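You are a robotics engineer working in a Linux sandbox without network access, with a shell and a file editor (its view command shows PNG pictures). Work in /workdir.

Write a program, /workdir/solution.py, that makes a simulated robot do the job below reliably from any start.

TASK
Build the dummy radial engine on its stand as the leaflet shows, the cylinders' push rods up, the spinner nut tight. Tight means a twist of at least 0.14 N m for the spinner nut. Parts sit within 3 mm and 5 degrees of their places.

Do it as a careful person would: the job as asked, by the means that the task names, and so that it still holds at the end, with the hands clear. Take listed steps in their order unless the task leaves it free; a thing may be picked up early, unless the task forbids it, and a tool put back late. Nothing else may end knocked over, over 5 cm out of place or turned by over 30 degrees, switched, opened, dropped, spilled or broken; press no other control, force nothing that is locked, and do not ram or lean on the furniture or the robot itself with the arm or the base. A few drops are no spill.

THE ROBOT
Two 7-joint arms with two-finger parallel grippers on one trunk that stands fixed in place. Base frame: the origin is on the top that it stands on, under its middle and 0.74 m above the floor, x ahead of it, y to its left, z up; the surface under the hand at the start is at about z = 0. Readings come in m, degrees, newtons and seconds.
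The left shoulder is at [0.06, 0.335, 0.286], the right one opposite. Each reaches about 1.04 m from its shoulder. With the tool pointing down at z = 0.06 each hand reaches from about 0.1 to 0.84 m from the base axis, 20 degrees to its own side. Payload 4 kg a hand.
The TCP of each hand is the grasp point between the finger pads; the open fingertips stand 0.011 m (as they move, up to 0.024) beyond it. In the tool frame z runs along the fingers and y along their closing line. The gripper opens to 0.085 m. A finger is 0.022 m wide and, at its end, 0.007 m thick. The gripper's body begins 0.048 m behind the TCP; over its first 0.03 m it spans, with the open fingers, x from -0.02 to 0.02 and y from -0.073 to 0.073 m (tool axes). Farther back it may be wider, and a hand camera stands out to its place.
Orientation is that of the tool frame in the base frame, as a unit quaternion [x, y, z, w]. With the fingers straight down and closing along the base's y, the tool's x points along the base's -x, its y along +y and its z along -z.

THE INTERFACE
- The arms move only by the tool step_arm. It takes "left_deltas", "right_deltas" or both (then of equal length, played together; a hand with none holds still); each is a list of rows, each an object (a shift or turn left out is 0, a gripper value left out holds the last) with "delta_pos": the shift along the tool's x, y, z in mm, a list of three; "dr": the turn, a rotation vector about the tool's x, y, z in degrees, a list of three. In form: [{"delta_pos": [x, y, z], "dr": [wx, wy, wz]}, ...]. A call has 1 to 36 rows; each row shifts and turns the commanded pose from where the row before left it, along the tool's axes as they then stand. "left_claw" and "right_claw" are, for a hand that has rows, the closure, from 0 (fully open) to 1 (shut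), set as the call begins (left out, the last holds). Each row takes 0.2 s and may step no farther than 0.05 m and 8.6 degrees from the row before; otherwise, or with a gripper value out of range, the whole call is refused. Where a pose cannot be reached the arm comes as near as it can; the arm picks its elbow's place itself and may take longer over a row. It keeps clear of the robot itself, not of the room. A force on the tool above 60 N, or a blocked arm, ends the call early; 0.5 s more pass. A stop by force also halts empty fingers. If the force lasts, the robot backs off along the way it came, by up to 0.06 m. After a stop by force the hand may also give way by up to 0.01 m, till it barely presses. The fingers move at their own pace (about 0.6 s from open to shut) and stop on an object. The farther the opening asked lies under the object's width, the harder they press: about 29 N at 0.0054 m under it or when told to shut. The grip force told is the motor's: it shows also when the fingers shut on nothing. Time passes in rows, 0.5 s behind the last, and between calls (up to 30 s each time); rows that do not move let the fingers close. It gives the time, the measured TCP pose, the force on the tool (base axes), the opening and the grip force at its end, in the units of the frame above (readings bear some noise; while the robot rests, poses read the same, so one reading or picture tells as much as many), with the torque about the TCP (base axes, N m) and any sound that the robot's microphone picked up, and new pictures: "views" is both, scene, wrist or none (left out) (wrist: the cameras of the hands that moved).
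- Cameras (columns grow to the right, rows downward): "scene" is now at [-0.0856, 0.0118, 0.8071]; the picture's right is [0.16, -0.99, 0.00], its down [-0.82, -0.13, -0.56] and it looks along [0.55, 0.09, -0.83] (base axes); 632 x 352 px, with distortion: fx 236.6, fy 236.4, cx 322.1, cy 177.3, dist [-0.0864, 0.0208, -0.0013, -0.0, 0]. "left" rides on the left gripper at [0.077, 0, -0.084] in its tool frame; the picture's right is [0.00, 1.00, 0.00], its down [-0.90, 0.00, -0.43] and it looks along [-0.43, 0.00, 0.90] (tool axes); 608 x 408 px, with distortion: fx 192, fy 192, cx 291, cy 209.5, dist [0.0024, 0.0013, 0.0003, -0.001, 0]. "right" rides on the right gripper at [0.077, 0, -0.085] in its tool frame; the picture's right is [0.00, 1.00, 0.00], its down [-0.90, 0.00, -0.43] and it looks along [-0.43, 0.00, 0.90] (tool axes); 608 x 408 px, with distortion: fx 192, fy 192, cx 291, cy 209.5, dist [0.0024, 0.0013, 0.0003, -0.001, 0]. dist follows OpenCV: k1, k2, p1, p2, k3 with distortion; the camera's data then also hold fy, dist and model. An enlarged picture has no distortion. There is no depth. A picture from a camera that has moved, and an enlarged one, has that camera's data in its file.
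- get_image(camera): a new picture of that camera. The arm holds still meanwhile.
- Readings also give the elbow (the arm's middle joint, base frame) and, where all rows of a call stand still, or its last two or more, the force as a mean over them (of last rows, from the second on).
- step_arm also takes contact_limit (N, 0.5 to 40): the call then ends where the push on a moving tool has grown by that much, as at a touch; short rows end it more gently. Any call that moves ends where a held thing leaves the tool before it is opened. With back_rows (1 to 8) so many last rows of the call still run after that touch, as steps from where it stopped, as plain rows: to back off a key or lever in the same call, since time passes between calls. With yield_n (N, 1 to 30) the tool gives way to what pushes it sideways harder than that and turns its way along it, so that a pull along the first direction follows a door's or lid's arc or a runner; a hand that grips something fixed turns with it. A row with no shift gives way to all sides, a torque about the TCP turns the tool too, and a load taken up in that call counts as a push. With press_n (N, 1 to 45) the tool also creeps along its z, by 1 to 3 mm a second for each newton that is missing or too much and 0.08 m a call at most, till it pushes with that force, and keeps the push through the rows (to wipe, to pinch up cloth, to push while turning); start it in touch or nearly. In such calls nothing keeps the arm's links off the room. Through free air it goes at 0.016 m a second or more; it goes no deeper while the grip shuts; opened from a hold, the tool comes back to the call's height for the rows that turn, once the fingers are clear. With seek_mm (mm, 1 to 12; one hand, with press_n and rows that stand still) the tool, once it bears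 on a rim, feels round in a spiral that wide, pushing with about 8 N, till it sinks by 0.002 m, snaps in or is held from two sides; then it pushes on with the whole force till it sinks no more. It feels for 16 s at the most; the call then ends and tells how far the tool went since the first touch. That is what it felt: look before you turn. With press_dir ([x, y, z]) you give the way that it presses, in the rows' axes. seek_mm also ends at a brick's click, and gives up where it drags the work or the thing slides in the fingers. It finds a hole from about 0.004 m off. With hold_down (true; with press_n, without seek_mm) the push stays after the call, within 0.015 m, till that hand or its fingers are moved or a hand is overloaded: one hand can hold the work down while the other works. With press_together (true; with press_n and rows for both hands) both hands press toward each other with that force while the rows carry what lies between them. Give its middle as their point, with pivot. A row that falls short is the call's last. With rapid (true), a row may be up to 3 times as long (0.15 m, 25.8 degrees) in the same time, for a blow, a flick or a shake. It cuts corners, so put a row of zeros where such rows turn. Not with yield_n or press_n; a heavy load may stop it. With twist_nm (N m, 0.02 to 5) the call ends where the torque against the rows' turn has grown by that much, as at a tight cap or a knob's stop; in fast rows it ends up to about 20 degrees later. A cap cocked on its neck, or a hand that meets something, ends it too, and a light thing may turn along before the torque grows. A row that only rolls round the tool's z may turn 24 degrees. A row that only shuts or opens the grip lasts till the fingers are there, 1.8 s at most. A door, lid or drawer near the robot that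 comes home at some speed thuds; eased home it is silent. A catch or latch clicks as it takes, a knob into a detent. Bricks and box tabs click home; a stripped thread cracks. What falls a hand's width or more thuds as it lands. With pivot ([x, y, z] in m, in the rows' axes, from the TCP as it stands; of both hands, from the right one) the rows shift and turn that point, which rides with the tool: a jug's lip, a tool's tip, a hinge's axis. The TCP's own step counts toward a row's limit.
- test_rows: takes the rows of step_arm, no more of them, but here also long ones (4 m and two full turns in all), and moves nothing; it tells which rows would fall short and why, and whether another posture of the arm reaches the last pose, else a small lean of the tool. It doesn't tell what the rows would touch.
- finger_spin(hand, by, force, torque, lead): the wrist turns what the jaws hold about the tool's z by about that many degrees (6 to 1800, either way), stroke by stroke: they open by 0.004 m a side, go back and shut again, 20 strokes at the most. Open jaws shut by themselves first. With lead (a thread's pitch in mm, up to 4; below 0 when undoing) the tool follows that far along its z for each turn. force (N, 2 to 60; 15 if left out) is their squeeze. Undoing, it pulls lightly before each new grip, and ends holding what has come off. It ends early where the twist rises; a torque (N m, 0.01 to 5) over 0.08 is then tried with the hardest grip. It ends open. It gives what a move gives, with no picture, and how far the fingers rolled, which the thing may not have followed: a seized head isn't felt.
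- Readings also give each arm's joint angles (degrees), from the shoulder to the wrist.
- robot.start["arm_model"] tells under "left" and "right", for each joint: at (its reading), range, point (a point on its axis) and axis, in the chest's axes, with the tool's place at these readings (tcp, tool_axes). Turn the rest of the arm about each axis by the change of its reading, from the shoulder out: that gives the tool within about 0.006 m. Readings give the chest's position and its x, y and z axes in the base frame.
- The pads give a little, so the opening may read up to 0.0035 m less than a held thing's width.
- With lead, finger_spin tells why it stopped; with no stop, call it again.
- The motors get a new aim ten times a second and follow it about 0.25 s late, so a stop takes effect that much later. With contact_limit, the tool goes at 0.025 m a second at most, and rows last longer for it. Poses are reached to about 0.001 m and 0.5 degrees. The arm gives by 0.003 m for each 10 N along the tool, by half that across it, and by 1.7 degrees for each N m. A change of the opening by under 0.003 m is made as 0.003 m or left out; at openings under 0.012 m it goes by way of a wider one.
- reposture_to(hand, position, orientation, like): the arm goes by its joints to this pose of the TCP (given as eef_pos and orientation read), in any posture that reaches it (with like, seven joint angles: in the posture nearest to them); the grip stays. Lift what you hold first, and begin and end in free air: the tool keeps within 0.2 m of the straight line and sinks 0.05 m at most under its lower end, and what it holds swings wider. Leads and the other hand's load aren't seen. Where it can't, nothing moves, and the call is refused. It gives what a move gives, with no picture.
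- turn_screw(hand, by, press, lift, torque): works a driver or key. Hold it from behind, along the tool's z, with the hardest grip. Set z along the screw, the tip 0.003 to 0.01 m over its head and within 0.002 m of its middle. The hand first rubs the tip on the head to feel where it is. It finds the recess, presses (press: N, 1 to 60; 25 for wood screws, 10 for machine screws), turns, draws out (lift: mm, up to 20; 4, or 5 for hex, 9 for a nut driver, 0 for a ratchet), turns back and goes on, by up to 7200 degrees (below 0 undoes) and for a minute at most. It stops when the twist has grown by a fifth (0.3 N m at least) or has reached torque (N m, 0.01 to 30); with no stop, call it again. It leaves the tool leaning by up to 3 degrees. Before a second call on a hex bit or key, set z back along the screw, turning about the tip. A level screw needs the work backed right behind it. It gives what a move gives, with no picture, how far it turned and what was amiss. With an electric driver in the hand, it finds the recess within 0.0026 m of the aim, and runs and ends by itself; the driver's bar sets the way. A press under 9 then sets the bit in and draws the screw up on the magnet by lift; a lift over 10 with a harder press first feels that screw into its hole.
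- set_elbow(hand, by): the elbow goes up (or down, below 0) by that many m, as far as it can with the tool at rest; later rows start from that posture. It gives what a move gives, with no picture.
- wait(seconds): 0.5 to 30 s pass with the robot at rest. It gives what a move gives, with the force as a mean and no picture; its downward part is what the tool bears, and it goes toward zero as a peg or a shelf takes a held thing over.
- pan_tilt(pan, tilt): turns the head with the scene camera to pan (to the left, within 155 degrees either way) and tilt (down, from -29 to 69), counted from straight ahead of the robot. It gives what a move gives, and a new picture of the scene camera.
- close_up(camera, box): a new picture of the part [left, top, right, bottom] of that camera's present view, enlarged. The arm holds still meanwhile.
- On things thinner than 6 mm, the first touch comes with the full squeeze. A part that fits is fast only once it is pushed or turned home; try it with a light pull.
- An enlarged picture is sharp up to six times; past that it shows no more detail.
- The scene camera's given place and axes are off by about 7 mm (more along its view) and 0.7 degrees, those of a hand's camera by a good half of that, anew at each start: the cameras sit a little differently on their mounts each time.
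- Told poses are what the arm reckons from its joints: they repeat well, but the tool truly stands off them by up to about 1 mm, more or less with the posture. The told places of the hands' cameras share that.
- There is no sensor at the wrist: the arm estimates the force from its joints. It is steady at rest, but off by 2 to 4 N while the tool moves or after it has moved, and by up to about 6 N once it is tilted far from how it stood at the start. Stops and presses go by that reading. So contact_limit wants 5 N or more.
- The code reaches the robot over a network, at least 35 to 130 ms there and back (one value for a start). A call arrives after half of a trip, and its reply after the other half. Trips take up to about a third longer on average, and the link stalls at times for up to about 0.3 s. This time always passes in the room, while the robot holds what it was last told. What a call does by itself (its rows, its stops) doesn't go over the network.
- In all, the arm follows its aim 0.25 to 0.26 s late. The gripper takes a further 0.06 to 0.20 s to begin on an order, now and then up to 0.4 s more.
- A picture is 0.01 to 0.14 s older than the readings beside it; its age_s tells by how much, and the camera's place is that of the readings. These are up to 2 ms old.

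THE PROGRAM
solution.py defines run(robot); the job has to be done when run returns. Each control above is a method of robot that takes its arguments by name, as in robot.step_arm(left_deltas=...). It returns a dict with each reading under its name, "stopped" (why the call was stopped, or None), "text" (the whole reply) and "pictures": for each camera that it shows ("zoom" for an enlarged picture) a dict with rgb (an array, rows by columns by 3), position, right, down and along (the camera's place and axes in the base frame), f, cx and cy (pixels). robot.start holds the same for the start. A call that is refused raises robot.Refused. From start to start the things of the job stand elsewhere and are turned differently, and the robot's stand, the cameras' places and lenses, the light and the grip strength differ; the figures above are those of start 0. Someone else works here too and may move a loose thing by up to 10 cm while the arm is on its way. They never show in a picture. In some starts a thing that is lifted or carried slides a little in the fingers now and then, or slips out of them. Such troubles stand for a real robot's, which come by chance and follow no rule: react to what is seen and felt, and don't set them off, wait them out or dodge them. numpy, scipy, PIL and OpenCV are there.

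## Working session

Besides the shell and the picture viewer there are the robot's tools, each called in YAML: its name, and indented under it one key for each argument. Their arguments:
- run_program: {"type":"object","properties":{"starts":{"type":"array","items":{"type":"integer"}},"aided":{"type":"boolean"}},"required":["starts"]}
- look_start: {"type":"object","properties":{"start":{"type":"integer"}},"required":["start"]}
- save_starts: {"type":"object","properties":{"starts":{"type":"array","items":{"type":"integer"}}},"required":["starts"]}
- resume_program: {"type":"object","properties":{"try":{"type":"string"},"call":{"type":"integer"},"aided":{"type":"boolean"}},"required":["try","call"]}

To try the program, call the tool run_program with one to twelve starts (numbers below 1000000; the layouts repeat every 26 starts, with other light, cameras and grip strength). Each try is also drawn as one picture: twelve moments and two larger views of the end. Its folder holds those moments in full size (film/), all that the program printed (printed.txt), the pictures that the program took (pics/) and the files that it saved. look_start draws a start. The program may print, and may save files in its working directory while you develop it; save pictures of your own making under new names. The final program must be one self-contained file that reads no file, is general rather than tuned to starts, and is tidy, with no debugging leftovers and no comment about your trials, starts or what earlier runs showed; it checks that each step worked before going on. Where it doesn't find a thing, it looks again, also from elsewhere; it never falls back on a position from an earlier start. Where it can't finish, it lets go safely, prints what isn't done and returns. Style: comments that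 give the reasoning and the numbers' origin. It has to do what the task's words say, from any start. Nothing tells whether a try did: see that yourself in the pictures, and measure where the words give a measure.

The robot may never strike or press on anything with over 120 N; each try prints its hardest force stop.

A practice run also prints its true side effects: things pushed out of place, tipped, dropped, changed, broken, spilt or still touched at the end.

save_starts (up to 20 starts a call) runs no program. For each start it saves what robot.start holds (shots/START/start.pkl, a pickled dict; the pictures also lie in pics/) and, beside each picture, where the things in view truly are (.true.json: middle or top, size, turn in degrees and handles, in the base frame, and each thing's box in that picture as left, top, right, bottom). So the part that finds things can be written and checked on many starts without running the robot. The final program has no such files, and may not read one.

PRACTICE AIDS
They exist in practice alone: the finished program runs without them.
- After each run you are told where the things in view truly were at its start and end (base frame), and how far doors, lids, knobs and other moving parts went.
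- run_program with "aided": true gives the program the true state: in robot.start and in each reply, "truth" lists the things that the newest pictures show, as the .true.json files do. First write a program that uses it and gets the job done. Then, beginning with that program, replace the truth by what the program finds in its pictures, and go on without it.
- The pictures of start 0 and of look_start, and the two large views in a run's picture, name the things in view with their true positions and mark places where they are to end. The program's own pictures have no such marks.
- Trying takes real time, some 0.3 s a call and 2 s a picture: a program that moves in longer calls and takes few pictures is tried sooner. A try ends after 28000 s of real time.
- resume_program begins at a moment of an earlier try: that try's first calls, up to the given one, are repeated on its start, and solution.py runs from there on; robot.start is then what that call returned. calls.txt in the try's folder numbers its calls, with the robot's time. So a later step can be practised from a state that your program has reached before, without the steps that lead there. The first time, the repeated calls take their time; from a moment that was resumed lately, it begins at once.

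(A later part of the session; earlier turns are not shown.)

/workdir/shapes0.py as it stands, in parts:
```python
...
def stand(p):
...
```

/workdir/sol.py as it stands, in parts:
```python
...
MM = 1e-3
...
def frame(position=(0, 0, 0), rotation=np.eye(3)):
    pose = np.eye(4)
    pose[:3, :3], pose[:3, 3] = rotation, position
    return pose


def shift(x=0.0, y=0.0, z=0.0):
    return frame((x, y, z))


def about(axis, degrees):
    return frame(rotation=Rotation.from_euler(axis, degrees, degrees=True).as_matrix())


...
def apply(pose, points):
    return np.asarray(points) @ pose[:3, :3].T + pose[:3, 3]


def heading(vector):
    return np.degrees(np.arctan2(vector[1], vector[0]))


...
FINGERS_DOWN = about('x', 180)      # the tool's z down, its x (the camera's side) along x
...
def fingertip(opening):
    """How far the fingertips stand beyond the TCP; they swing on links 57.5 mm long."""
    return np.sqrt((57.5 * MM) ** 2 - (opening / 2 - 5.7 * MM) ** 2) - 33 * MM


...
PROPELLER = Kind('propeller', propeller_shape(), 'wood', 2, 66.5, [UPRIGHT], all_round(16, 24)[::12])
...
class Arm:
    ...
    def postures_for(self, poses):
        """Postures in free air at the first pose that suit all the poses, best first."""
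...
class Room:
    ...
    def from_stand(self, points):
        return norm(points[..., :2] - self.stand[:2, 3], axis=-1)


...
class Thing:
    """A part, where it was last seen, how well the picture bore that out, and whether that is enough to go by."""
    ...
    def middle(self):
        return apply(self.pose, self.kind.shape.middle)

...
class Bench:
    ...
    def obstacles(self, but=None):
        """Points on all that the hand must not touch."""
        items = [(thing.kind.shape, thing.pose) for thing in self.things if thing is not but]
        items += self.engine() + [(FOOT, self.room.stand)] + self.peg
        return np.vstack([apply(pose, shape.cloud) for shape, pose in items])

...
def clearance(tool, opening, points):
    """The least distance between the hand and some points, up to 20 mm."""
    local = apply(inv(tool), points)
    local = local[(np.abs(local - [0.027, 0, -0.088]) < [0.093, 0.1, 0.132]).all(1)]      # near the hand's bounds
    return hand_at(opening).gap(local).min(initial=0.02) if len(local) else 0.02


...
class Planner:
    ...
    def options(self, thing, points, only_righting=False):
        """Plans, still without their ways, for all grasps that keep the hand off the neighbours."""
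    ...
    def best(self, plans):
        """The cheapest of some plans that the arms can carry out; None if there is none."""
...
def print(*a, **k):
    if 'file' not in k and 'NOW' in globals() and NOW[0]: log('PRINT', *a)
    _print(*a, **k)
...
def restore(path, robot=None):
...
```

```bash
cd /workdir && ls runs/027_start7/s*.pkl; cat > tmp/a.py <<'EOF'
import sys; sys.path.insert(0,'/workdir')
from sol import *
import sol, glob, time; sol.log=lambda *a:print(*a)
job=restore(sorted(glob.glob('runs/027_start7/s*.pkl'))[0])
for t in job.bench.things: print(t.kind.name,t.middle.round(3),round(t.merit,2),t.sure)
t=[t for t in job.bench.things if t.kind is PROPELLER][0]
pl=job.planner; pts=job.bench.obstacles(but=t)
others, body = KDTree(pts), apply(t.pose, t.kind.shape.cloud)
outward = heading(t.middle - job.room.stand[:3, 3])
for distance, aside in product((0.04, 0.055, 0.07, 0.09), (0, 25, -25, 50, -50)):
    step = distance * about('z', outward + aside)[:3, 0]
    moved = Thing(t.kind, frame(step) @ t.pose, 2)
    swept = others.query(body + np.linspace(0, step, 12)[:, None])[0].min(1)
    print(distance,aside,round(job.room.from_stand(moved.middle),3),(swept/MM).round(),bool(pl.best(pl.options(moved,pts))))
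for off in 0,4,8:
    touch = t.pose @ shift(z=12*MM + fingertip(0))
    touch = frame(touch[:3, 3]) @ about('z', outward) @ shift(x=off*MM) @ FINGERS_DOWN
    print(off,clearance(touch,0,pts),len(job.builder.postures_for([shift(z=.08)@touch,touch])), len(job.builder.postures_for([shift(z=.08)@touch])))
EOF
python tmp/a.py
```

```text
runs/027_start7/s048.pkl
runs/027_start7/s059.pkl
runs/027_start7/s083.pkl
runs/027_start7/s112.pkl
runs/027_start7/s136.pklTraceback (most recent call last):
  File "/workdir/tmp/a.py", line 5, in <module>
    for t in job.bench.things: print(t.kind.name,t.middle.round(3),round(t.merit,2),t.sure)
                               ~~~~~^^^^^^^^^^^^^^^^^^^^^^^^^^^^^^^^^^^^^^^^^^^^^^^^^^^^^^^
  File "/workdir/sol.py", line 2026, in print
    if 'file' not in k and 'NOW' in globals() and NOW[0]: log('PRINT', *a)
                                                          ~~~^^^^^^^^^^^^^
  File "/workdir/tmp/a.py", line 3, in <lambda>
    import sol, glob, time; sol.log=lambda *a:print(*a)
                                              ~~~~~^^^^
  File "/workdir/sol.py", line 2026, in print
    if 'file' not in k and 'NOW' in globals() and NOW[0]: log('PRINT', *a)
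                                                          ~~~^^^^^^^^^^^^^
  File "/workdir/tmp/a.py", line 3, in <lambda>
    import sol, glob, time; sol.log=lambda *a:print(*a)
                                              ~~~~~^^^^
  File "/workdir/sol.py", line 2026, in print
    if 'file' not in k and 'NOW' in globals() and NOW[0]: log('PRINT', *a)
                                                          ~~~^^^^^^^^^^^^^
  File "/workdir/tmp/a.py", line 3, in <lambda>
    import sol, glob, time; sol.log=lambda *a:print(*a)
                                              ~~~~~^^^^
  File "/workdir/sol.py", line 2026, in print
    if 'file' not in k and 'NOW' in globals() and NOW[0]: log('PRINT', *a)
                                                          ~~~^^^^^^^^^^^^^
  File "/workdir/tmp/a.py", line 3, in <lambda>
    import sol, glob, time; sol.log=lambda *a:print(*a)
                                              ~~~~~^^^^
  File "/workdir/sol.py", line 2026, in print
    if 'file' not in k and 'NOW' in globals() and NOW[0]: log('PRINT', *a)
                                                          ~~~^^^^^^^^^^^^^
  File "/workdir/tmp/a.py", line 3, in <lambda>
    import sol, glob, time; sol.log=lambda *a:print(*a)
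                                              ~~~~~^^^^
  File "/workdir/sol.py", line 2026, in print
    if 'file' not in k and 'NOW' in globals() and NOW[0]: log('PRINT', *a)
                                                          ~~~^^^^^^^^^^^^^
  File "/workdir/tmp/a.py", line 3, in <lambda>
    import sol, glob, time; sol.log=lambda *a:print(*a)
                                              ~~~~~^^^^
  File "/workdir/sol.py", line 2026, in print
    if 'file' not in k and 'NOW' in globals() and NOW[0]: log('PRINT', *a)
                                                          ~~~^^^^^^^^^^^^^
  File "/workdir/tmp/a.py", line 3, in <lambda>
    import sol, glob, time; sol.log=lambda *a:print(*a)
                                              ~~~~~^^^^
  File "/workdir/sol.py", line 2026, in print
    if 'file' not in k and 'NOW' in globals() and NOW[0]: log('PRINT', *a)
                                                          ~~~^^^^^^^^^^^^^
  File "/workdir/tmp/a.py", line 3, in <lambda>
    import sol, glob, time; sol.log=lambda *a:print(*a)
                                              ~~~~~^^^^
  File "/workdir/sol.py", line 2026, in print
    if 'file' not in k and 'NOW' in globals() and NOW[0]: log('PRINT', *a)
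                                                          ~~~^^^^^^^^^^^^^
  File "/workdir/tmp/a.py", line 3, in <lambda>
    import sol, glob, time; sol.log=lambda *a:print(*a)
                                              ~~~~~^^^^
  File "/workdir/sol.py", line 2026, in print
    if 'file' not in k and 'NOW' in globals() and NOW[0]: log('PRINT', *a)
                                                          ~~~^^^^^^^^^^^^^
  File "/workdir/tmp/a.py", line 3, in <lambda>
    import sol, glob, time; sol.log=lambda *a:print(*a)
                                              ~~~~~^^^^
  File "/workdir/sol.py", line 2026, in print
    if 'file' not in k and 'NOW' in globals() and NOW[0]: log('PRINT', *a)
                                                          ~~~^^^^^^^^^^^^^
  File "/workdir/tmp/a.py", line 3, in <lambda>
    import sol, glob, time; sol.log=lambda *a:print(*a)
                                              ~~~~~^^^^
  File "/workdir/sol.py", line 2026, in print
    if 'file' not in k and 'NOW' in globals() and NOW[0]: log('PRINT', *a)
                                                          ~~~^^^^^^^^^^^^^
  File "/workdir/tmp/a.py", line 3, in <lambda>
    import sol, glob, time; sol.log=lambda *a:print(*a)
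                                              ~~~~~^^^^
  File "/workdir/sol.py", line 2026, in print
    if 'file' not in k and 'NOW' in globals() and NOW[0]: log('PRINT', *a)
                                                          ~~~^^^^^^^^^^^^^
  File "/workdir/tmp/a.py", line 3, in <lambda>
    import sol, glob, time; sol.log=lambda *a:print(*a)
                                              ~~~~~^^^^
  File "/workdir/sol.py", line 2026, in print
    if 'file' not in k and 'NOW' in globals() and NOW[0]: log('PRINT', *a)
                                                          ~~~^^^^^^^^^^^^^
  File "/workdir/tmp/a.py", line 3, in <lambda>
    import sol, glob, time; sol.log=lambda *a:print(*a)
                                              ~~~~~^^^^
  File "/workdir/sol.py", line 2026, in print
    if 'file' not in k and 'NOW' in globals() and NOW[0]: log('PRINT', *a)
                                                          ~~~^^^^^^^^^^^^^
  File "/workdir/tmp/a.py", line 3, in <lambda>
    import sol, glob, time; sol.log=lambda *a:print(*a)
                                              ~~~~~^^^^
  File "/workdir/sol.py", line 2026, in print
    if 'file' not in k and 'NOW' in globals() and NOW[0]: log('PRINT', *a)
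                                                          ~~~^^^^^^^^^^^^^
  File "/workdir/tmp/a.py", line 3, in <lambda>
    import sol, glob, time; sol.log=lambda *a:print(*a)
                                              ~~~~~^^^^
  File "/workdir/sol.py", line 2026, in print
    if 'file' not in k and 'NOW' in globals() and NOW[0]: log('PRINT', *a)
                                                          ~~~^^^^^^^^^^^^^
  File "/workdir/tmp/a.py", line 3, in <lambda>
    import sol, glob, time; sol.log=lambda *a:print(*a)
                                              ~~~~~^^^^
  File "/workdir/sol.py", line 2026, in print
    if 'file' not in k and 'NOW' in globals() and NOW[0]: log('PRINT', *a)
                                                          ~~~^^^^^^^^^^^^^
  File "/workdir/tmp/a.py", line 3, in <lambda>
    import sol, glob, time; sol.log=lambda *a:print(*a)
                                              ~~~~~^^^^
  File "/workdir/sol.py", line 2026, in print
    if 'file' not in k and 'NOW' in globals() and NOW[0]: log('PRINT', *a)
                                                          ~~~^^^^^^^^^^^^^
  File "/workdir/tmp/a.py", line 3, in <lambda>
    import sol, glob, time; sol.log=lambda *a:print(*a)
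                                              ~~~~~^^^^
  File "/workdir/sol.py", line 2026, in print
    if 'file' not in k and 'NOW' in globals() and NOW[0]: log('PRINT', *a)
                                                          ~~~^^^^^^^^^^^^^
  File "/workdir/tmp/a.py", line 3, in <lambda>
    import sol, glob, time; sol.log=lambda *a:print(*a)
                                              ~~~~~^^^^
  File "/workdir/sol.py", line 2026, in print
    if 'file' not in k and 'NOW' in globals() and NOW[0]: log('PRINT', *a)
                                                          ~~~^^^^^^^^^^^^^
  File "/workdir/tmp/a.py", line 3, in <lambda>
    import sol, glob, time; sol.log=lambda *a:print(*a)
                                              ~~~~~^^^^
  File "/workdir/sol.py", line 2026, in print
    if 'file' not in k and 'NOW' in globals() and NOW[0]: log('PRINT', *a)
                                                          ~~~^^^^^^^^^^^^^
  File "/workdir/tmp/a.py", line 3, in <lambda>
    import sol, glob, time; sol.log=lambda *a:print(*a)
                                              ~~~~~^^^^
  File "/workdir/sol.py", line 2026, in print
    if 'file' not in k and 'NOW' in globals() and NOW[0]: log('PRINT', *a)
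                                                          ~~~^^^^^^^^^^^^^
  File "/workdir/tmp/a.py", line 3, in <lambda>
    import sol, glob, time; sol.log=lambda *a:print(*a)
                                              ~~~~~^^^^
  File "/workdir/sol.py", line 2026, in print
    if 'file' not in k and 'NOW' in globals() and NOW[0]: log('PRINT', *a)
                                                          ~~~^^^^^^^^^^^^^
  File "/workdir/tmp/a.py", line 3, in <lambda>
    import sol, glob, time; sol.log=lambda *a:print(*a)
                                              ~~~~~^^^^
  File "/workdir/sol.py", line 2026, in print
    if 'file' not in k and 'NOW' in globals() and NOW[0]: log('PRINT', *a)
                                                          ~~~^^^^^^^^^^^^^
  File "/workdir/tmp/a.py", line 3, in <lambda>
    import sol, glob, time; sol.log=lambda *a:print(*a)
                                              ~~~~~^^^^
  File "/workdir/sol.py", line 2026, in print
    if 'file' not in k and 'NOW' in globals() and NOW[0]: log('PRINT', *a)
                                                          ~~~^^^^^^^^^^^^^
  File "/workdir/tmp/a.py", line 3, in <lambda>
    import sol, glob, time; sol.log=lambda *a:print(*a)
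                                              ~~~~~^^^^
  File "/workdir/sol.py", line 2026, in print
    if 'file' not in k and 'NOW' in globals() and NOW[0]: log('PRINT', *a)
                                                          ~~~^^^^^^^^^^^^^
  File "/workdir/tmp/a.py", line 3, in <lambda>
    import sol, glob, time; sol.log=lambda *a:print(*a)
                                              ~~~~~^^^^
  File "/workdir/sol.py", line 2026, in print
    if 'file' not in k and 'NOW' in globals() and NOW[0]: log('PRINT', *a)
                                                          ~~~^^^^^^^^^^^^^
  File "/workdir/tmp/a.py", line 3, in <lambda>
    import sol, glob, time; sol.log=lambda *a:print(*a)
                                              ~~~~~^^^^
  File "/workdir/sol.py", line 2026, in print
    if 'file' not in k and 'NOW' in globals() and NOW[0]: log('PRINT', *a)
                                                          ~~~^^^^^^^^^^^^^
  File "/workdir/tmp/a.py", line 3, in <lambda>
    import sol, glob, time; sol.log=lambda *a:print(*a)
                                              ~~~~~^^^^
  File "/workdir/sol.py", line 2026, in print
    if 'file' not in k and 'NOW' in globals() and NOW[0]: log('PRINT', *a)
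                                                          ~~~^^^^^^^^^^^^^
  File "/workdir/tmp/a.py", line 3, in <lambda>
    import sol, glob, time; sol.log=lambda *a:print(*a)
                                              ~~~~~^^^^
  File "/workdir/sol.py", line 2026, in print
    if 'file' not in k and 'NOW' in globals() and NOW[0]: log('PRINT', *a)
                                                          ~~~^^^^^^^^^^^^^
  File "/workdir/tmp/a.py", line 3, in <lambda>
    import sol, glob, time; sol.log=lambda *a:print(*a)
                                              ~~~~~^^^^
  File "/workdir/sol.py", line 2026, in print
    if 'file' not in k and 'NOW' in globals() and NOW[0]: log('PRINT', *a)
                                                          ~~~^^^^^^^^^^^^^
  File "/workdir/tmp/a.py", line 3, in <lambda>
    import sol, glob, time; sol.log=lambda *a:print(*a)
                                              ~~~~~^^^^
  File "/workdir/sol.py", line 2026, in print
    if 'file' not in k and 'NOW' in globals() and NOW[0]: log('PRINT', *a)
                                                          ~~~^^^^^^^^^^^^^
  File "/workdir/tmp/a.py", line 3, in <lambda>
    import sol, glob, time; sol.log=lambda *a:print(*a)
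                                              ~~~~~^^^^
  File "/workdir/sol.py", line 2026, in print
    if 'file' not in k and 'NOW' in globals() and NOW[0]: log('PRINT', *a)
                                                          ~~~^^^^^^^^^^^^^
  File "/workdir/tmp/a.py", line 3, in <lambda>
    import sol, glob, time; sol.log=lambda *a:print(*a)
                                              ~~~~~^^^^
  File "/workdir/sol.py", line 2026, in print
    if 'file' not in k and 'NOW' in globals() and NOW[0]: log('PRINT', *a)
                                                          ~~~^^^^^^^^^^^^^
  File "/workdir/tmp/a.py", line 3, in <lambda>
    import sol, glob, time; sol.log=lambda *a:print(*a)
                                              ~~~~~^^^^
  File "/workdir/sol.py", line 2026, in print
    if 'file' not in k and 'NOW' in globals() and NOW[0]: log('PRINT', *a)
                                                          ~~~^^^^^^^^^^^^^
  File "/workdir/tmp/a.py", line 3, in <lambda>
    import sol, glob, time; sol.log=lambda *a:print(*a)
                                              ~~~~~^^^^
  File "/workdir/sol.py", line 2026, in print
    if 'file' not in k and 'NOW' in globals() and NOW[0]: log('PRINT', *a)
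                                                          ~~~^^^^^^^^^^^^^
  File "/workdir/tmp/a.py", line 3, in <lambda>
    import sol, glob, time; sol.log=lambda *a:print(*a)
                                              ~~~~~^^^^
  File "/workdir/sol.py", line 2026, in print
    if 'file' not in k and 'NOW' in globals() and NOW[0]: log('PRINT', *a)
                                                          ~~~^^^^^^^^^^^^^
  File "/workdir/tmp/a.py", line 3, in <lambda>
    import sol, glob, time; sol.log=lambda *a:print(*a)
                                              ~~~~~^^^^
  File "/workdir/sol.py", line 2026, in print
    if 'file' not in k and 'NOW' in globals() and NOW[0]: log('PRINT', *a)
                                                          ~~~^^^^^^^^^^^^^
  File "/workdir/tmp/a.py", line 3, in <lambda>
    import sol, glob, time; sol.log=lambda *a:print(*a)
                                              ~~~~~^^^^
  File "/workdir/sol.py", line 2026, in print
    if 'file' not in k and 'NOW' in globals() and NOW[0]: log('PRINT', *a)
                                                          ~~~^^^^^^^^^^^^^
  File "/workdir/tmp/a.py", line 3, in <lambda>
    import sol, glob, time; sol.log=lambda *a:print(*a)
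                                              ~~~~~^^^^
  File "/workdir/sol.py", line 2026, in print
    if 'file' not in k and 'NOW' in globals() and NOW[0]: log('PRINT', *a)
                                                          ~~~^^^^^^^^^^^^^
  File "/workdir/tmp/a.py", line 3, in <lambda>
    import sol, glob, time; sol.log=lambda *a:print(*a)
                                              ~~~~~^^^^
  File "/workdir/sol.py", line 2026, in print
    if 'file' not in k and 'NOW' in globals() and NOW[0]: log('PRINT', *a)
< truncated lines 253-2752 >
...                                        ~~~~~^^^^
  File "/workdir/sol.py", line 2026, in print
    if 'file' not in k and 'NOW' in globals() and NOW[0]: log('PRINT', *a)
                                                          ~~~^^^^^^^^^^^^^
  File "/workdir/tmp/a.py", line 3, in <lambda>
    import sol, glob, time; sol.log=lambda *a:print(*a)
                                              ~~~~~^^^^
  File "/workdir/sol.py", line 2026, in print
    if 'file' not in k and 'NOW' in globals() and NOW[0]: log('PRINT', *a)
                                                          ~~~^^^^^^^^^^^^^
  File "/workdir/tmp/a.py", line 3, in <lambda>
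    import sol, glob, time; sol.log=lambda *a:print(*a)
                                              ~~~~~^^^^
  File "/workdir/sol.py", line 2026, in print
    if 'file' not in k and 'NOW' in globals() and NOW[0]: log('PRINT', *a)
                                                          ~~~^^^^^^^^^^^^^
  File "/workdir/tmp/a.py", line 3, in <lambda>
    import sol, glob, time; sol.log=lambda *a:print(*a)
                                              ~~~~~^^^^
  File "/workdir/sol.py", line 2026, in print
    if 'file' not in k and 'NOW' in globals() and NOW[0]: log('PRINT', *a)
                                                          ~~~^^^^^^^^^^^^^
  File "/workdir/tmp/a.py", line 3, in <lambda>
    import sol, glob, time; sol.log=lambda *a:print(*a)
                                              ~~~~~^^^^
  File "/workdir/sol.py", line 2026, in print
    if 'file' not in k and 'NOW' in globals() and NOW[0]: log('PRINT', *a)
                                                          ~~~^^^^^^^^^^^^^
  File "/workdir/tmp/a.py", line 3, in <lambda>
    import sol, glob, time; sol.log=lambda *a:print(*a)
                                              ~~~~~^^^^
  File "/workdir/sol.py", line 2026, in print
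    if 'file' not in k and 'NOW' in globals() and NOW[0]: log('PRINT', *a)
                                                          ~~~^^^^^^^^^^^^^
  File "/workdir/tmp/a.py", line 3, in <lambda>
    import sol, glob, time; sol.log=lambda *a:print(*a)
                                              ~~~~~^^^^
  File "/workdir/sol.py", line 2026, in print
    if 'file' not in k and 'NOW' in globals() and NOW[0]: log('PRINT', *a)
                                                          ~~~^^^^^^^^^^^^^
  File "/workdir/tmp/a.py", line 3, in <lambda>
    import sol, glob, time; sol.log=lambda *a:print(*a)
                                              ~~~~~^^^^
  File "/workdir/sol.py", line 2026, in print
    if 'file' not in k and 'NOW' in globals() and NOW[0]: log('PRINT', *a)
                                                          ~~~^^^^^^^^^^^^^
  File "/workdir/tmp/a.py", line 3, in <lambda>
    import sol, glob, time; sol.log=lambda *a:print(*a)
                                              ~~~~~^^^^
  File "/workdir/sol.py", line 2026, in print
    if 'file' not in k and 'NOW' in globals() and NOW[0]: log('PRINT', *a)
                                                          ~~~^^^^^^^^^^^^^
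  File "/workdir/tmp/a.py", line 3, in <lambda>
    import sol, glob, time; sol.log=lambda *a:print(*a)
                                              ~~~~~^^^^
  File "/workdir/sol.py", line 2026, in print
    if 'file' not in k and 'NOW' in globals() and NOW[0]: log('PRINT', *a)
                                                          ~~~^^^^^^^^^^^^^
  File "/workdir/tmp/a.py", line 3, in <lambda>
    import sol, glob, time; sol.log=lambda *a:print(*a)
                                              ~~~~~^^^^
  File "/workdir/sol.py", line 2026, in print
    if 'file' not in k and 'NOW' in globals() and NOW[0]: log('PRINT', *a)
                                                          ~~~^^^^^^^^^^^^^
  File "/workdir/tmp/a.py", line 3, in <lambda>
    import sol, glob, time; sol.log=lambda *a:print(*a)
                                              ~~~~~^^^^
  File "/workdir/sol.py", line 2026, in print
    if 'file' not in k and 'NOW' in globals() and NOW[0]: log('PRINT', *a)
                                                          ~~~^^^^^^^^^^^^^
  File "/workdir/tmp/a.py", line 3, in <lambda>
    import sol, glob, time; sol.log=lambda *a:print(*a)
                                              ~~~~~^^^^
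  File "/workdir/sol.py", line 2026, in print
    if 'file' not in k and 'NOW' in globals() and NOW[0]: log('PRINT', *a)
                                                          ~~~^^^^^^^^^^^^^
  File "/workdir/tmp/a.py", line 3, in <lambda>
    import sol, glob, time; sol.log=lambda *a:print(*a)
                                              ~~~~~^^^^
  File "/workdir/sol.py", line 2026, in print
    if 'file' not in k and 'NOW' in globals() and NOW[0]: log('PRINT', *a)
                                                          ~~~^^^^^^^^^^^^^
  File "/workdir/tmp/a.py", line 3, in <lambda>
    import sol, glob, time; sol.log=lambda *a:print(*a)
                                              ~~~~~^^^^
  File "/workdir/sol.py", line 2026, in print
    if 'file' not in k and 'NOW' in globals() and NOW[0]: log('PRINT', *a)
                                                          ~~~^^^^^^^^^^^^^
  File "/workdir/tmp/a.py", line 3, in <lambda>
    import sol, glob, time; sol.log=lambda *a:print(*a)
                                              ~~~~~^^^^
  File "/workdir/sol.py", line 2026, in print
    if 'file' not in k and 'NOW' in globals() and NOW[0]: log('PRINT', *a)
                                                          ~~~^^^^^^^^^^^^^
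  File "/workdir/tmp/a.py", line 3, in <lambda>
    import sol, glob, time; sol.log=lambda *a:print(*a)
                                              ~~~~~^^^^
  File "/workdir/sol.py", line 2026, in print
    if 'file' not in k and 'NOW' in globals() and NOW[0]: log('PRINT', *a)
                                                          ~~~^^^^^^^^^^^^^
  File "/workdir/tmp/a.py", line 3, in <lambda>
    import sol, glob, time; sol.log=lambda *a:print(*a)
                                              ~~~~~^^^^
  File "/workdir/sol.py", line 2026, in print
    if 'file' not in k and 'NOW' in globals() and NOW[0]: log('PRINT', *a)
                                                          ~~~^^^^^^^^^^^^^
  File "/workdir/tmp/a.py", line 3, in <lambda>
    import sol, glob, time; sol.log=lambda *a:print(*a)
                                              ~~~~~^^^^
  File "/workdir/sol.py", line 2026, in print
    if 'file' not in k and 'NOW' in globals() and NOW[0]: log('PRINT', *a)
                                                          ~~~^^^^^^^^^^^^^
  File "/workdir/tmp/a.py", line 3, in <lambda>
    import sol, glob, time; sol.log=lambda *a:print(*a)
                                              ~~~~~^^^^
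  File "/workdir/sol.py", line 2026, in print
    if 'file' not in k and 'NOW' in globals() and NOW[0]: log('PRINT', *a)
                                                          ~~~^^^^^^^^^^^^^
  File "/workdir/tmp/a.py", line 3, in <lambda>
    import sol, glob, time; sol.log=lambda *a:print(*a)
                                              ~~~~~^^^^
  File "/workdir/sol.py", line 2026, in print
    if 'file' not in k and 'NOW' in globals() and NOW[0]: log('PRINT', *a)
                                                          ~~~^^^^^^^^^^^^^
  File "/workdir/tmp/a.py", line 3, in <lambda>
    import sol, glob, time; sol.log=lambda *a:print(*a)
                                              ~~~~~^^^^
  File "/workdir/sol.py", line 2026, in print
    if 'file' not in k and 'NOW' in globals() and NOW[0]: log('PRINT', *a)
                                                          ~~~^^^^^^^^^^^^^
  File "/workdir/tmp/a.py", line 3, in <lambda>
    import sol, glob, time; sol.log=lambda *a:print(*a)
                                              ~~~~~^^^^
  File "/workdir/sol.py", line 2026, in print
    if 'file' not in k and 'NOW' in globals() and NOW[0]: log('PRINT', *a)
                                                          ~~~^^^^^^^^^^^^^
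  File "/workdir/tmp/a.py", line 3, in <lambda>
    import sol, glob, time; sol.log=lambda *a:print(*a)
                                              ~~~~~^^^^
  File "/workdir/sol.py", line 2026, in print
    if 'file' not in k and 'NOW' in globals() and NOW[0]: log('PRINT', *a)
                                                          ~~~^^^^^^^^^^^^^
  File "/workdir/tmp/a.py", line 3, in <lambda>
    import sol, glob, time; sol.log=lambda *a:print(*a)
                                              ~~~~~^^^^
  File "/workdir/sol.py", line 2026, in print
    if 'file' not in k and 'NOW' in globals() and NOW[0]: log('PRINT', *a)
                                                          ~~~^^^^^^^^^^^^^
  File "/workdir/tmp/a.py", line 3, in <lambda>
    import sol, glob, time; sol.log=lambda *a:print(*a)
                                              ~~~~~^^^^
  File "/workdir/sol.py", line 2026, in print
    if 'file' not in k and 'NOW' in globals() and NOW[0]: log('PRINT', *a)
                                                          ~~~^^^^^^^^^^^^^
  File "/workdir/tmp/a.py", line 3, in <lambda>
    import sol, glob, time; sol.log=lambda *a:print(*a)
                                              ~~~~~^^^^
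  File "/workdir/sol.py", line 2026, in print
    if 'file' not in k and 'NOW' in globals() and NOW[0]: log('PRINT', *a)
                                                          ~~~^^^^^^^^^^^^^
  File "/workdir/tmp/a.py", line 3, in <lambda>
    import sol, glob, time; sol.log=lambda *a:print(*a)
                                              ~~~~~^^^^
  File "/workdir/sol.py", line 2026, in print
    if 'file' not in k and 'NOW' in globals() and NOW[0]: log('PRINT', *a)
                                                          ~~~^^^^^^^^^^^^^
  File "/workdir/tmp/a.py", line 3, in <lambda>
    import sol, glob, time; sol.log=lambda *a:print(*a)
                                              ~~~~~^^^^
  File "/workdir/sol.py", line 2026, in print
    if 'file' not in k and 'NOW' in globals() and NOW[0]: log('PRINT', *a)
                                                          ~~~^^^^^^^^^^^^^
  File "/workdir/tmp/a.py", line 3, in <lambda>
    import sol, glob, time; sol.log=lambda *a:print(*a)
                                              ~~~~~^^^^
  File "/workdir/sol.py", line 2026, in print
    if 'file' not in k and 'NOW' in globals() and NOW[0]: log('PRINT', *a)
                                                          ~~~^^^^^^^^^^^^^
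  File "/workdir/tmp/a.py", line 3, in <lambda>
    import sol, glob, time; sol.log=lambda *a:print(*a)
                                              ~~~~~^^^^
  File "/workdir/sol.py", line 2026, in print
    if 'file' not in k and 'NOW' in globals() and NOW[0]: log('PRINT', *a)
                                                          ~~~^^^^^^^^^^^^^
  File "/workdir/tmp/a.py", line 3, in <lambda>
    import sol, glob, time; sol.log=lambda *a:print(*a)
                                              ~~~~~^^^^
  File "/workdir/sol.py", line 2026, in print
    if 'file' not in k and 'NOW' in globals() and NOW[0]: log('PRINT', *a)
                                                          ~~~^^^^^^^^^^^^^
  File "/workdir/tmp/a.py", line 3, in <lambda>
    import sol, glob, time; sol.log=lambda *a:print(*a)
                                              ~~~~~^^^^
  File "/workdir/sol.py", line 2026, in print
    if 'file' not in k and 'NOW' in globals() and NOW[0]: log('PRINT', *a)
                                                          ~~~^^^^^^^^^^^^^
  File "/workdir/tmp/a.py", line 3, in <lambda>
    import sol, glob, time; sol.log=lambda *a:print(*a)
                                              ~~~~~^^^^
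  File "/workdir/sol.py", line 2026, in print
    if 'file' not in k and 'NOW' in globals() and NOW[0]: log('PRINT', *a)
                                                          ~~~^^^^^^^^^^^^^
  File "/workdir/tmp/a.py", line 3, in <lambda>
    import sol, glob, time; sol.log=lambda *a:print(*a)
                                              ~~~~~^^^^
  File "/workdir/sol.py", line 2026, in print
    if 'file' not in k and 'NOW' in globals() and NOW[0]: log('PRINT', *a)
                                                          ~~~^^^^^^^^^^^^^
  File "/workdir/tmp/a.py", line 3, in <lambda>
    import sol, glob, time; sol.log=lambda *a:print(*a)
                                              ~~~~~^^^^
  File "/workdir/sol.py", line 2026, in print
    if 'file' not in k and 'NOW' in globals() and NOW[0]: log('PRINT', *a)
                                                          ~~~^^^^^^^^^^^^^
  File "/workdir/tmp/a.py", line 3, in <lambda>
    import sol, glob, time; sol.log=lambda *a:print(*a)
                                              ~~~~~^^^^
  File "/workdir/sol.py", line 2026, in print
    if 'file' not in k and 'NOW' in globals() and NOW[0]: log('PRINT', *a)
                                                          ~~~^^^^^^^^^^^^^
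  File "/workdir/tmp/a.py", line 3, in <lambda>
    import sol, glob, time; sol.log=lambda *a:print(*a)
                                              ~~~~~^^^^
  File "/workdir/sol.py", line 2026, in print
    if 'file' not in k and 'NOW' in globals() and NOW[0]: log('PRINT', *a)
                                                          ~~~^^^^^^^^^^^^^
  File "/workdir/tmp/a.py", line 3, in <lambda>
    import sol, glob, time; sol.log=lambda *a:print(*a)
                                              ~~~~~^^^^
  File "/workdir/sol.py", line 2026, in print
    if 'file' not in k and 'NOW' in globals() and NOW[0]: log('PRINT', *a)
                                                          ~~~^^^^^^^^^^^^^
  File "/workdir/tmp/a.py", line 3, in <lambda>
    import sol, glob, time; sol.log=lambda *a:print(*a)
                                              ~~~~~^^^^
  File "/workdir/sol.py", line 2026, in print
    if 'file' not in k and 'NOW' in globals() and NOW[0]: log('PRINT', *a)
                                                          ~~~^^^^^^^^^^^^^
  File "/workdir/tmp/a.py", line 3, in <lambda>
    import sol, glob, time; sol.log=lambda *a:print(*a)
                                              ~~~~~^^^^
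  File "/workdir/sol.py", line 2026, in print
    if 'file' not in k and 'NOW' in globals() and NOW[0]: log('PRINT', *a)
                                                          ~~~^^^^^^^^^^^^^
  File "/workdir/tmp/a.py", line 3, in <lambda>
    import sol, glob, time; sol.log=lambda *a:print(*a)
                                              ~~~~~^^^^
  File "/workdir/sol.py", line 2026, in print
    if 'file' not in k and 'NOW' in globals() and NOW[0]: log('PRINT', *a)
                                                          ~~~^^^^^^^^^^^^^
RecursionError: maximum recursion depth exceeded
```

```bash
cd /workdir && ls && wc -l src/*.py && cat build.sh && cat tmp/a.py
```

```text
build.sh
dev_a.py
dev_b.py
dev_c.py
dev_common.py
dev_d.py
dev_e.py
dims.py
edit.py
h1.py
h2.py
kin.py
lg.sh
lib0.py
mkset.py
mont.py
ov.py
ovk.py
pics
pt.py
runs
shapes0.py
shots
showbad.py
sol.py
solution.py
src
start0
t_cal.py
t_held.py
t_held2.py
t_id.py
t_id2.py
t_id3.py
t_kin.py
t_mount.py
t_nut.py
t_plan.py
t_prop.py
t_room.py
t_room2.py
t_tint.py
tmp
vis0.py
   108 src/a_head.py
   249 src/b_shapes.py
   228 src/c_view.py
   353 src/d_arm.py
   109 src/e_cell.py
   270 src/f_survey.py
   240 src/g_plan.py
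   372 src/h_job.py
  1929 total
#!/bin/bash
# usage: build.sh            -> dev build (logs)
#        build.sh hook.py    -> dev build + hook
#        build.sh final      -> final
cat src/*.py dev_common.py > sol.py
if [ "$1" = final ]; then cat src/*.py | grep -v '# DEV$' > solution.py; else cat src/*.py dev_common.py $1 > solution.py; fi
import sys; sys.path.insert(0,'/workdir')
from sol import *
import sol, glob, time; sol.log=lambda *a:print(*a)
job=restore(sorted(glob.glob('runs/027_start7/s*.pkl'))[0])
for t in job.bench.things: print(t.kind.name,t.middle.round(3),round(t.merit,2),t.sure)
t=[t for t in job.bench.things if t.kind is PROPELLER][0]
pl=job.planner; pts=job.bench.obstacles(but=t)
others, body = KDTree(pts), apply(t.pose, t.kind.shape.cloud)
outward = heading(t.middle - job.room.stand[:3, 3])
for distance, aside in product((0.04, 0.055, 0.07, 0.09), (0, 25, -25, 50, -50)):
    step = distance * about('z', outward + aside)[:3, 0]
    moved = Thing(t.kind, frame(step) @ t.pose, 2)
    swept = others.query(body + np.linspace(0, step, 12)[:, None])[0].min(1)
    print(distance,aside,round(job.room.from_stand(moved.middle),3),(swept/MM).round(),bool(pl.best(pl.options(moved,pts))))
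for off in 0,4,8:
    touch = t.pose @ shift(z=12*MM + fingertip(0))
    touch = frame(touch[:3, 3]) @ about('z', outward) @ shift(x=off*MM) @ FINGERS_DOWN
    print(off,clearance(touch,0,pts),len(job.builder.postures_for([shift(z=.08)@touch,touch])), len(job.builder.postures_for([shift(z=.08)@touch])))
```

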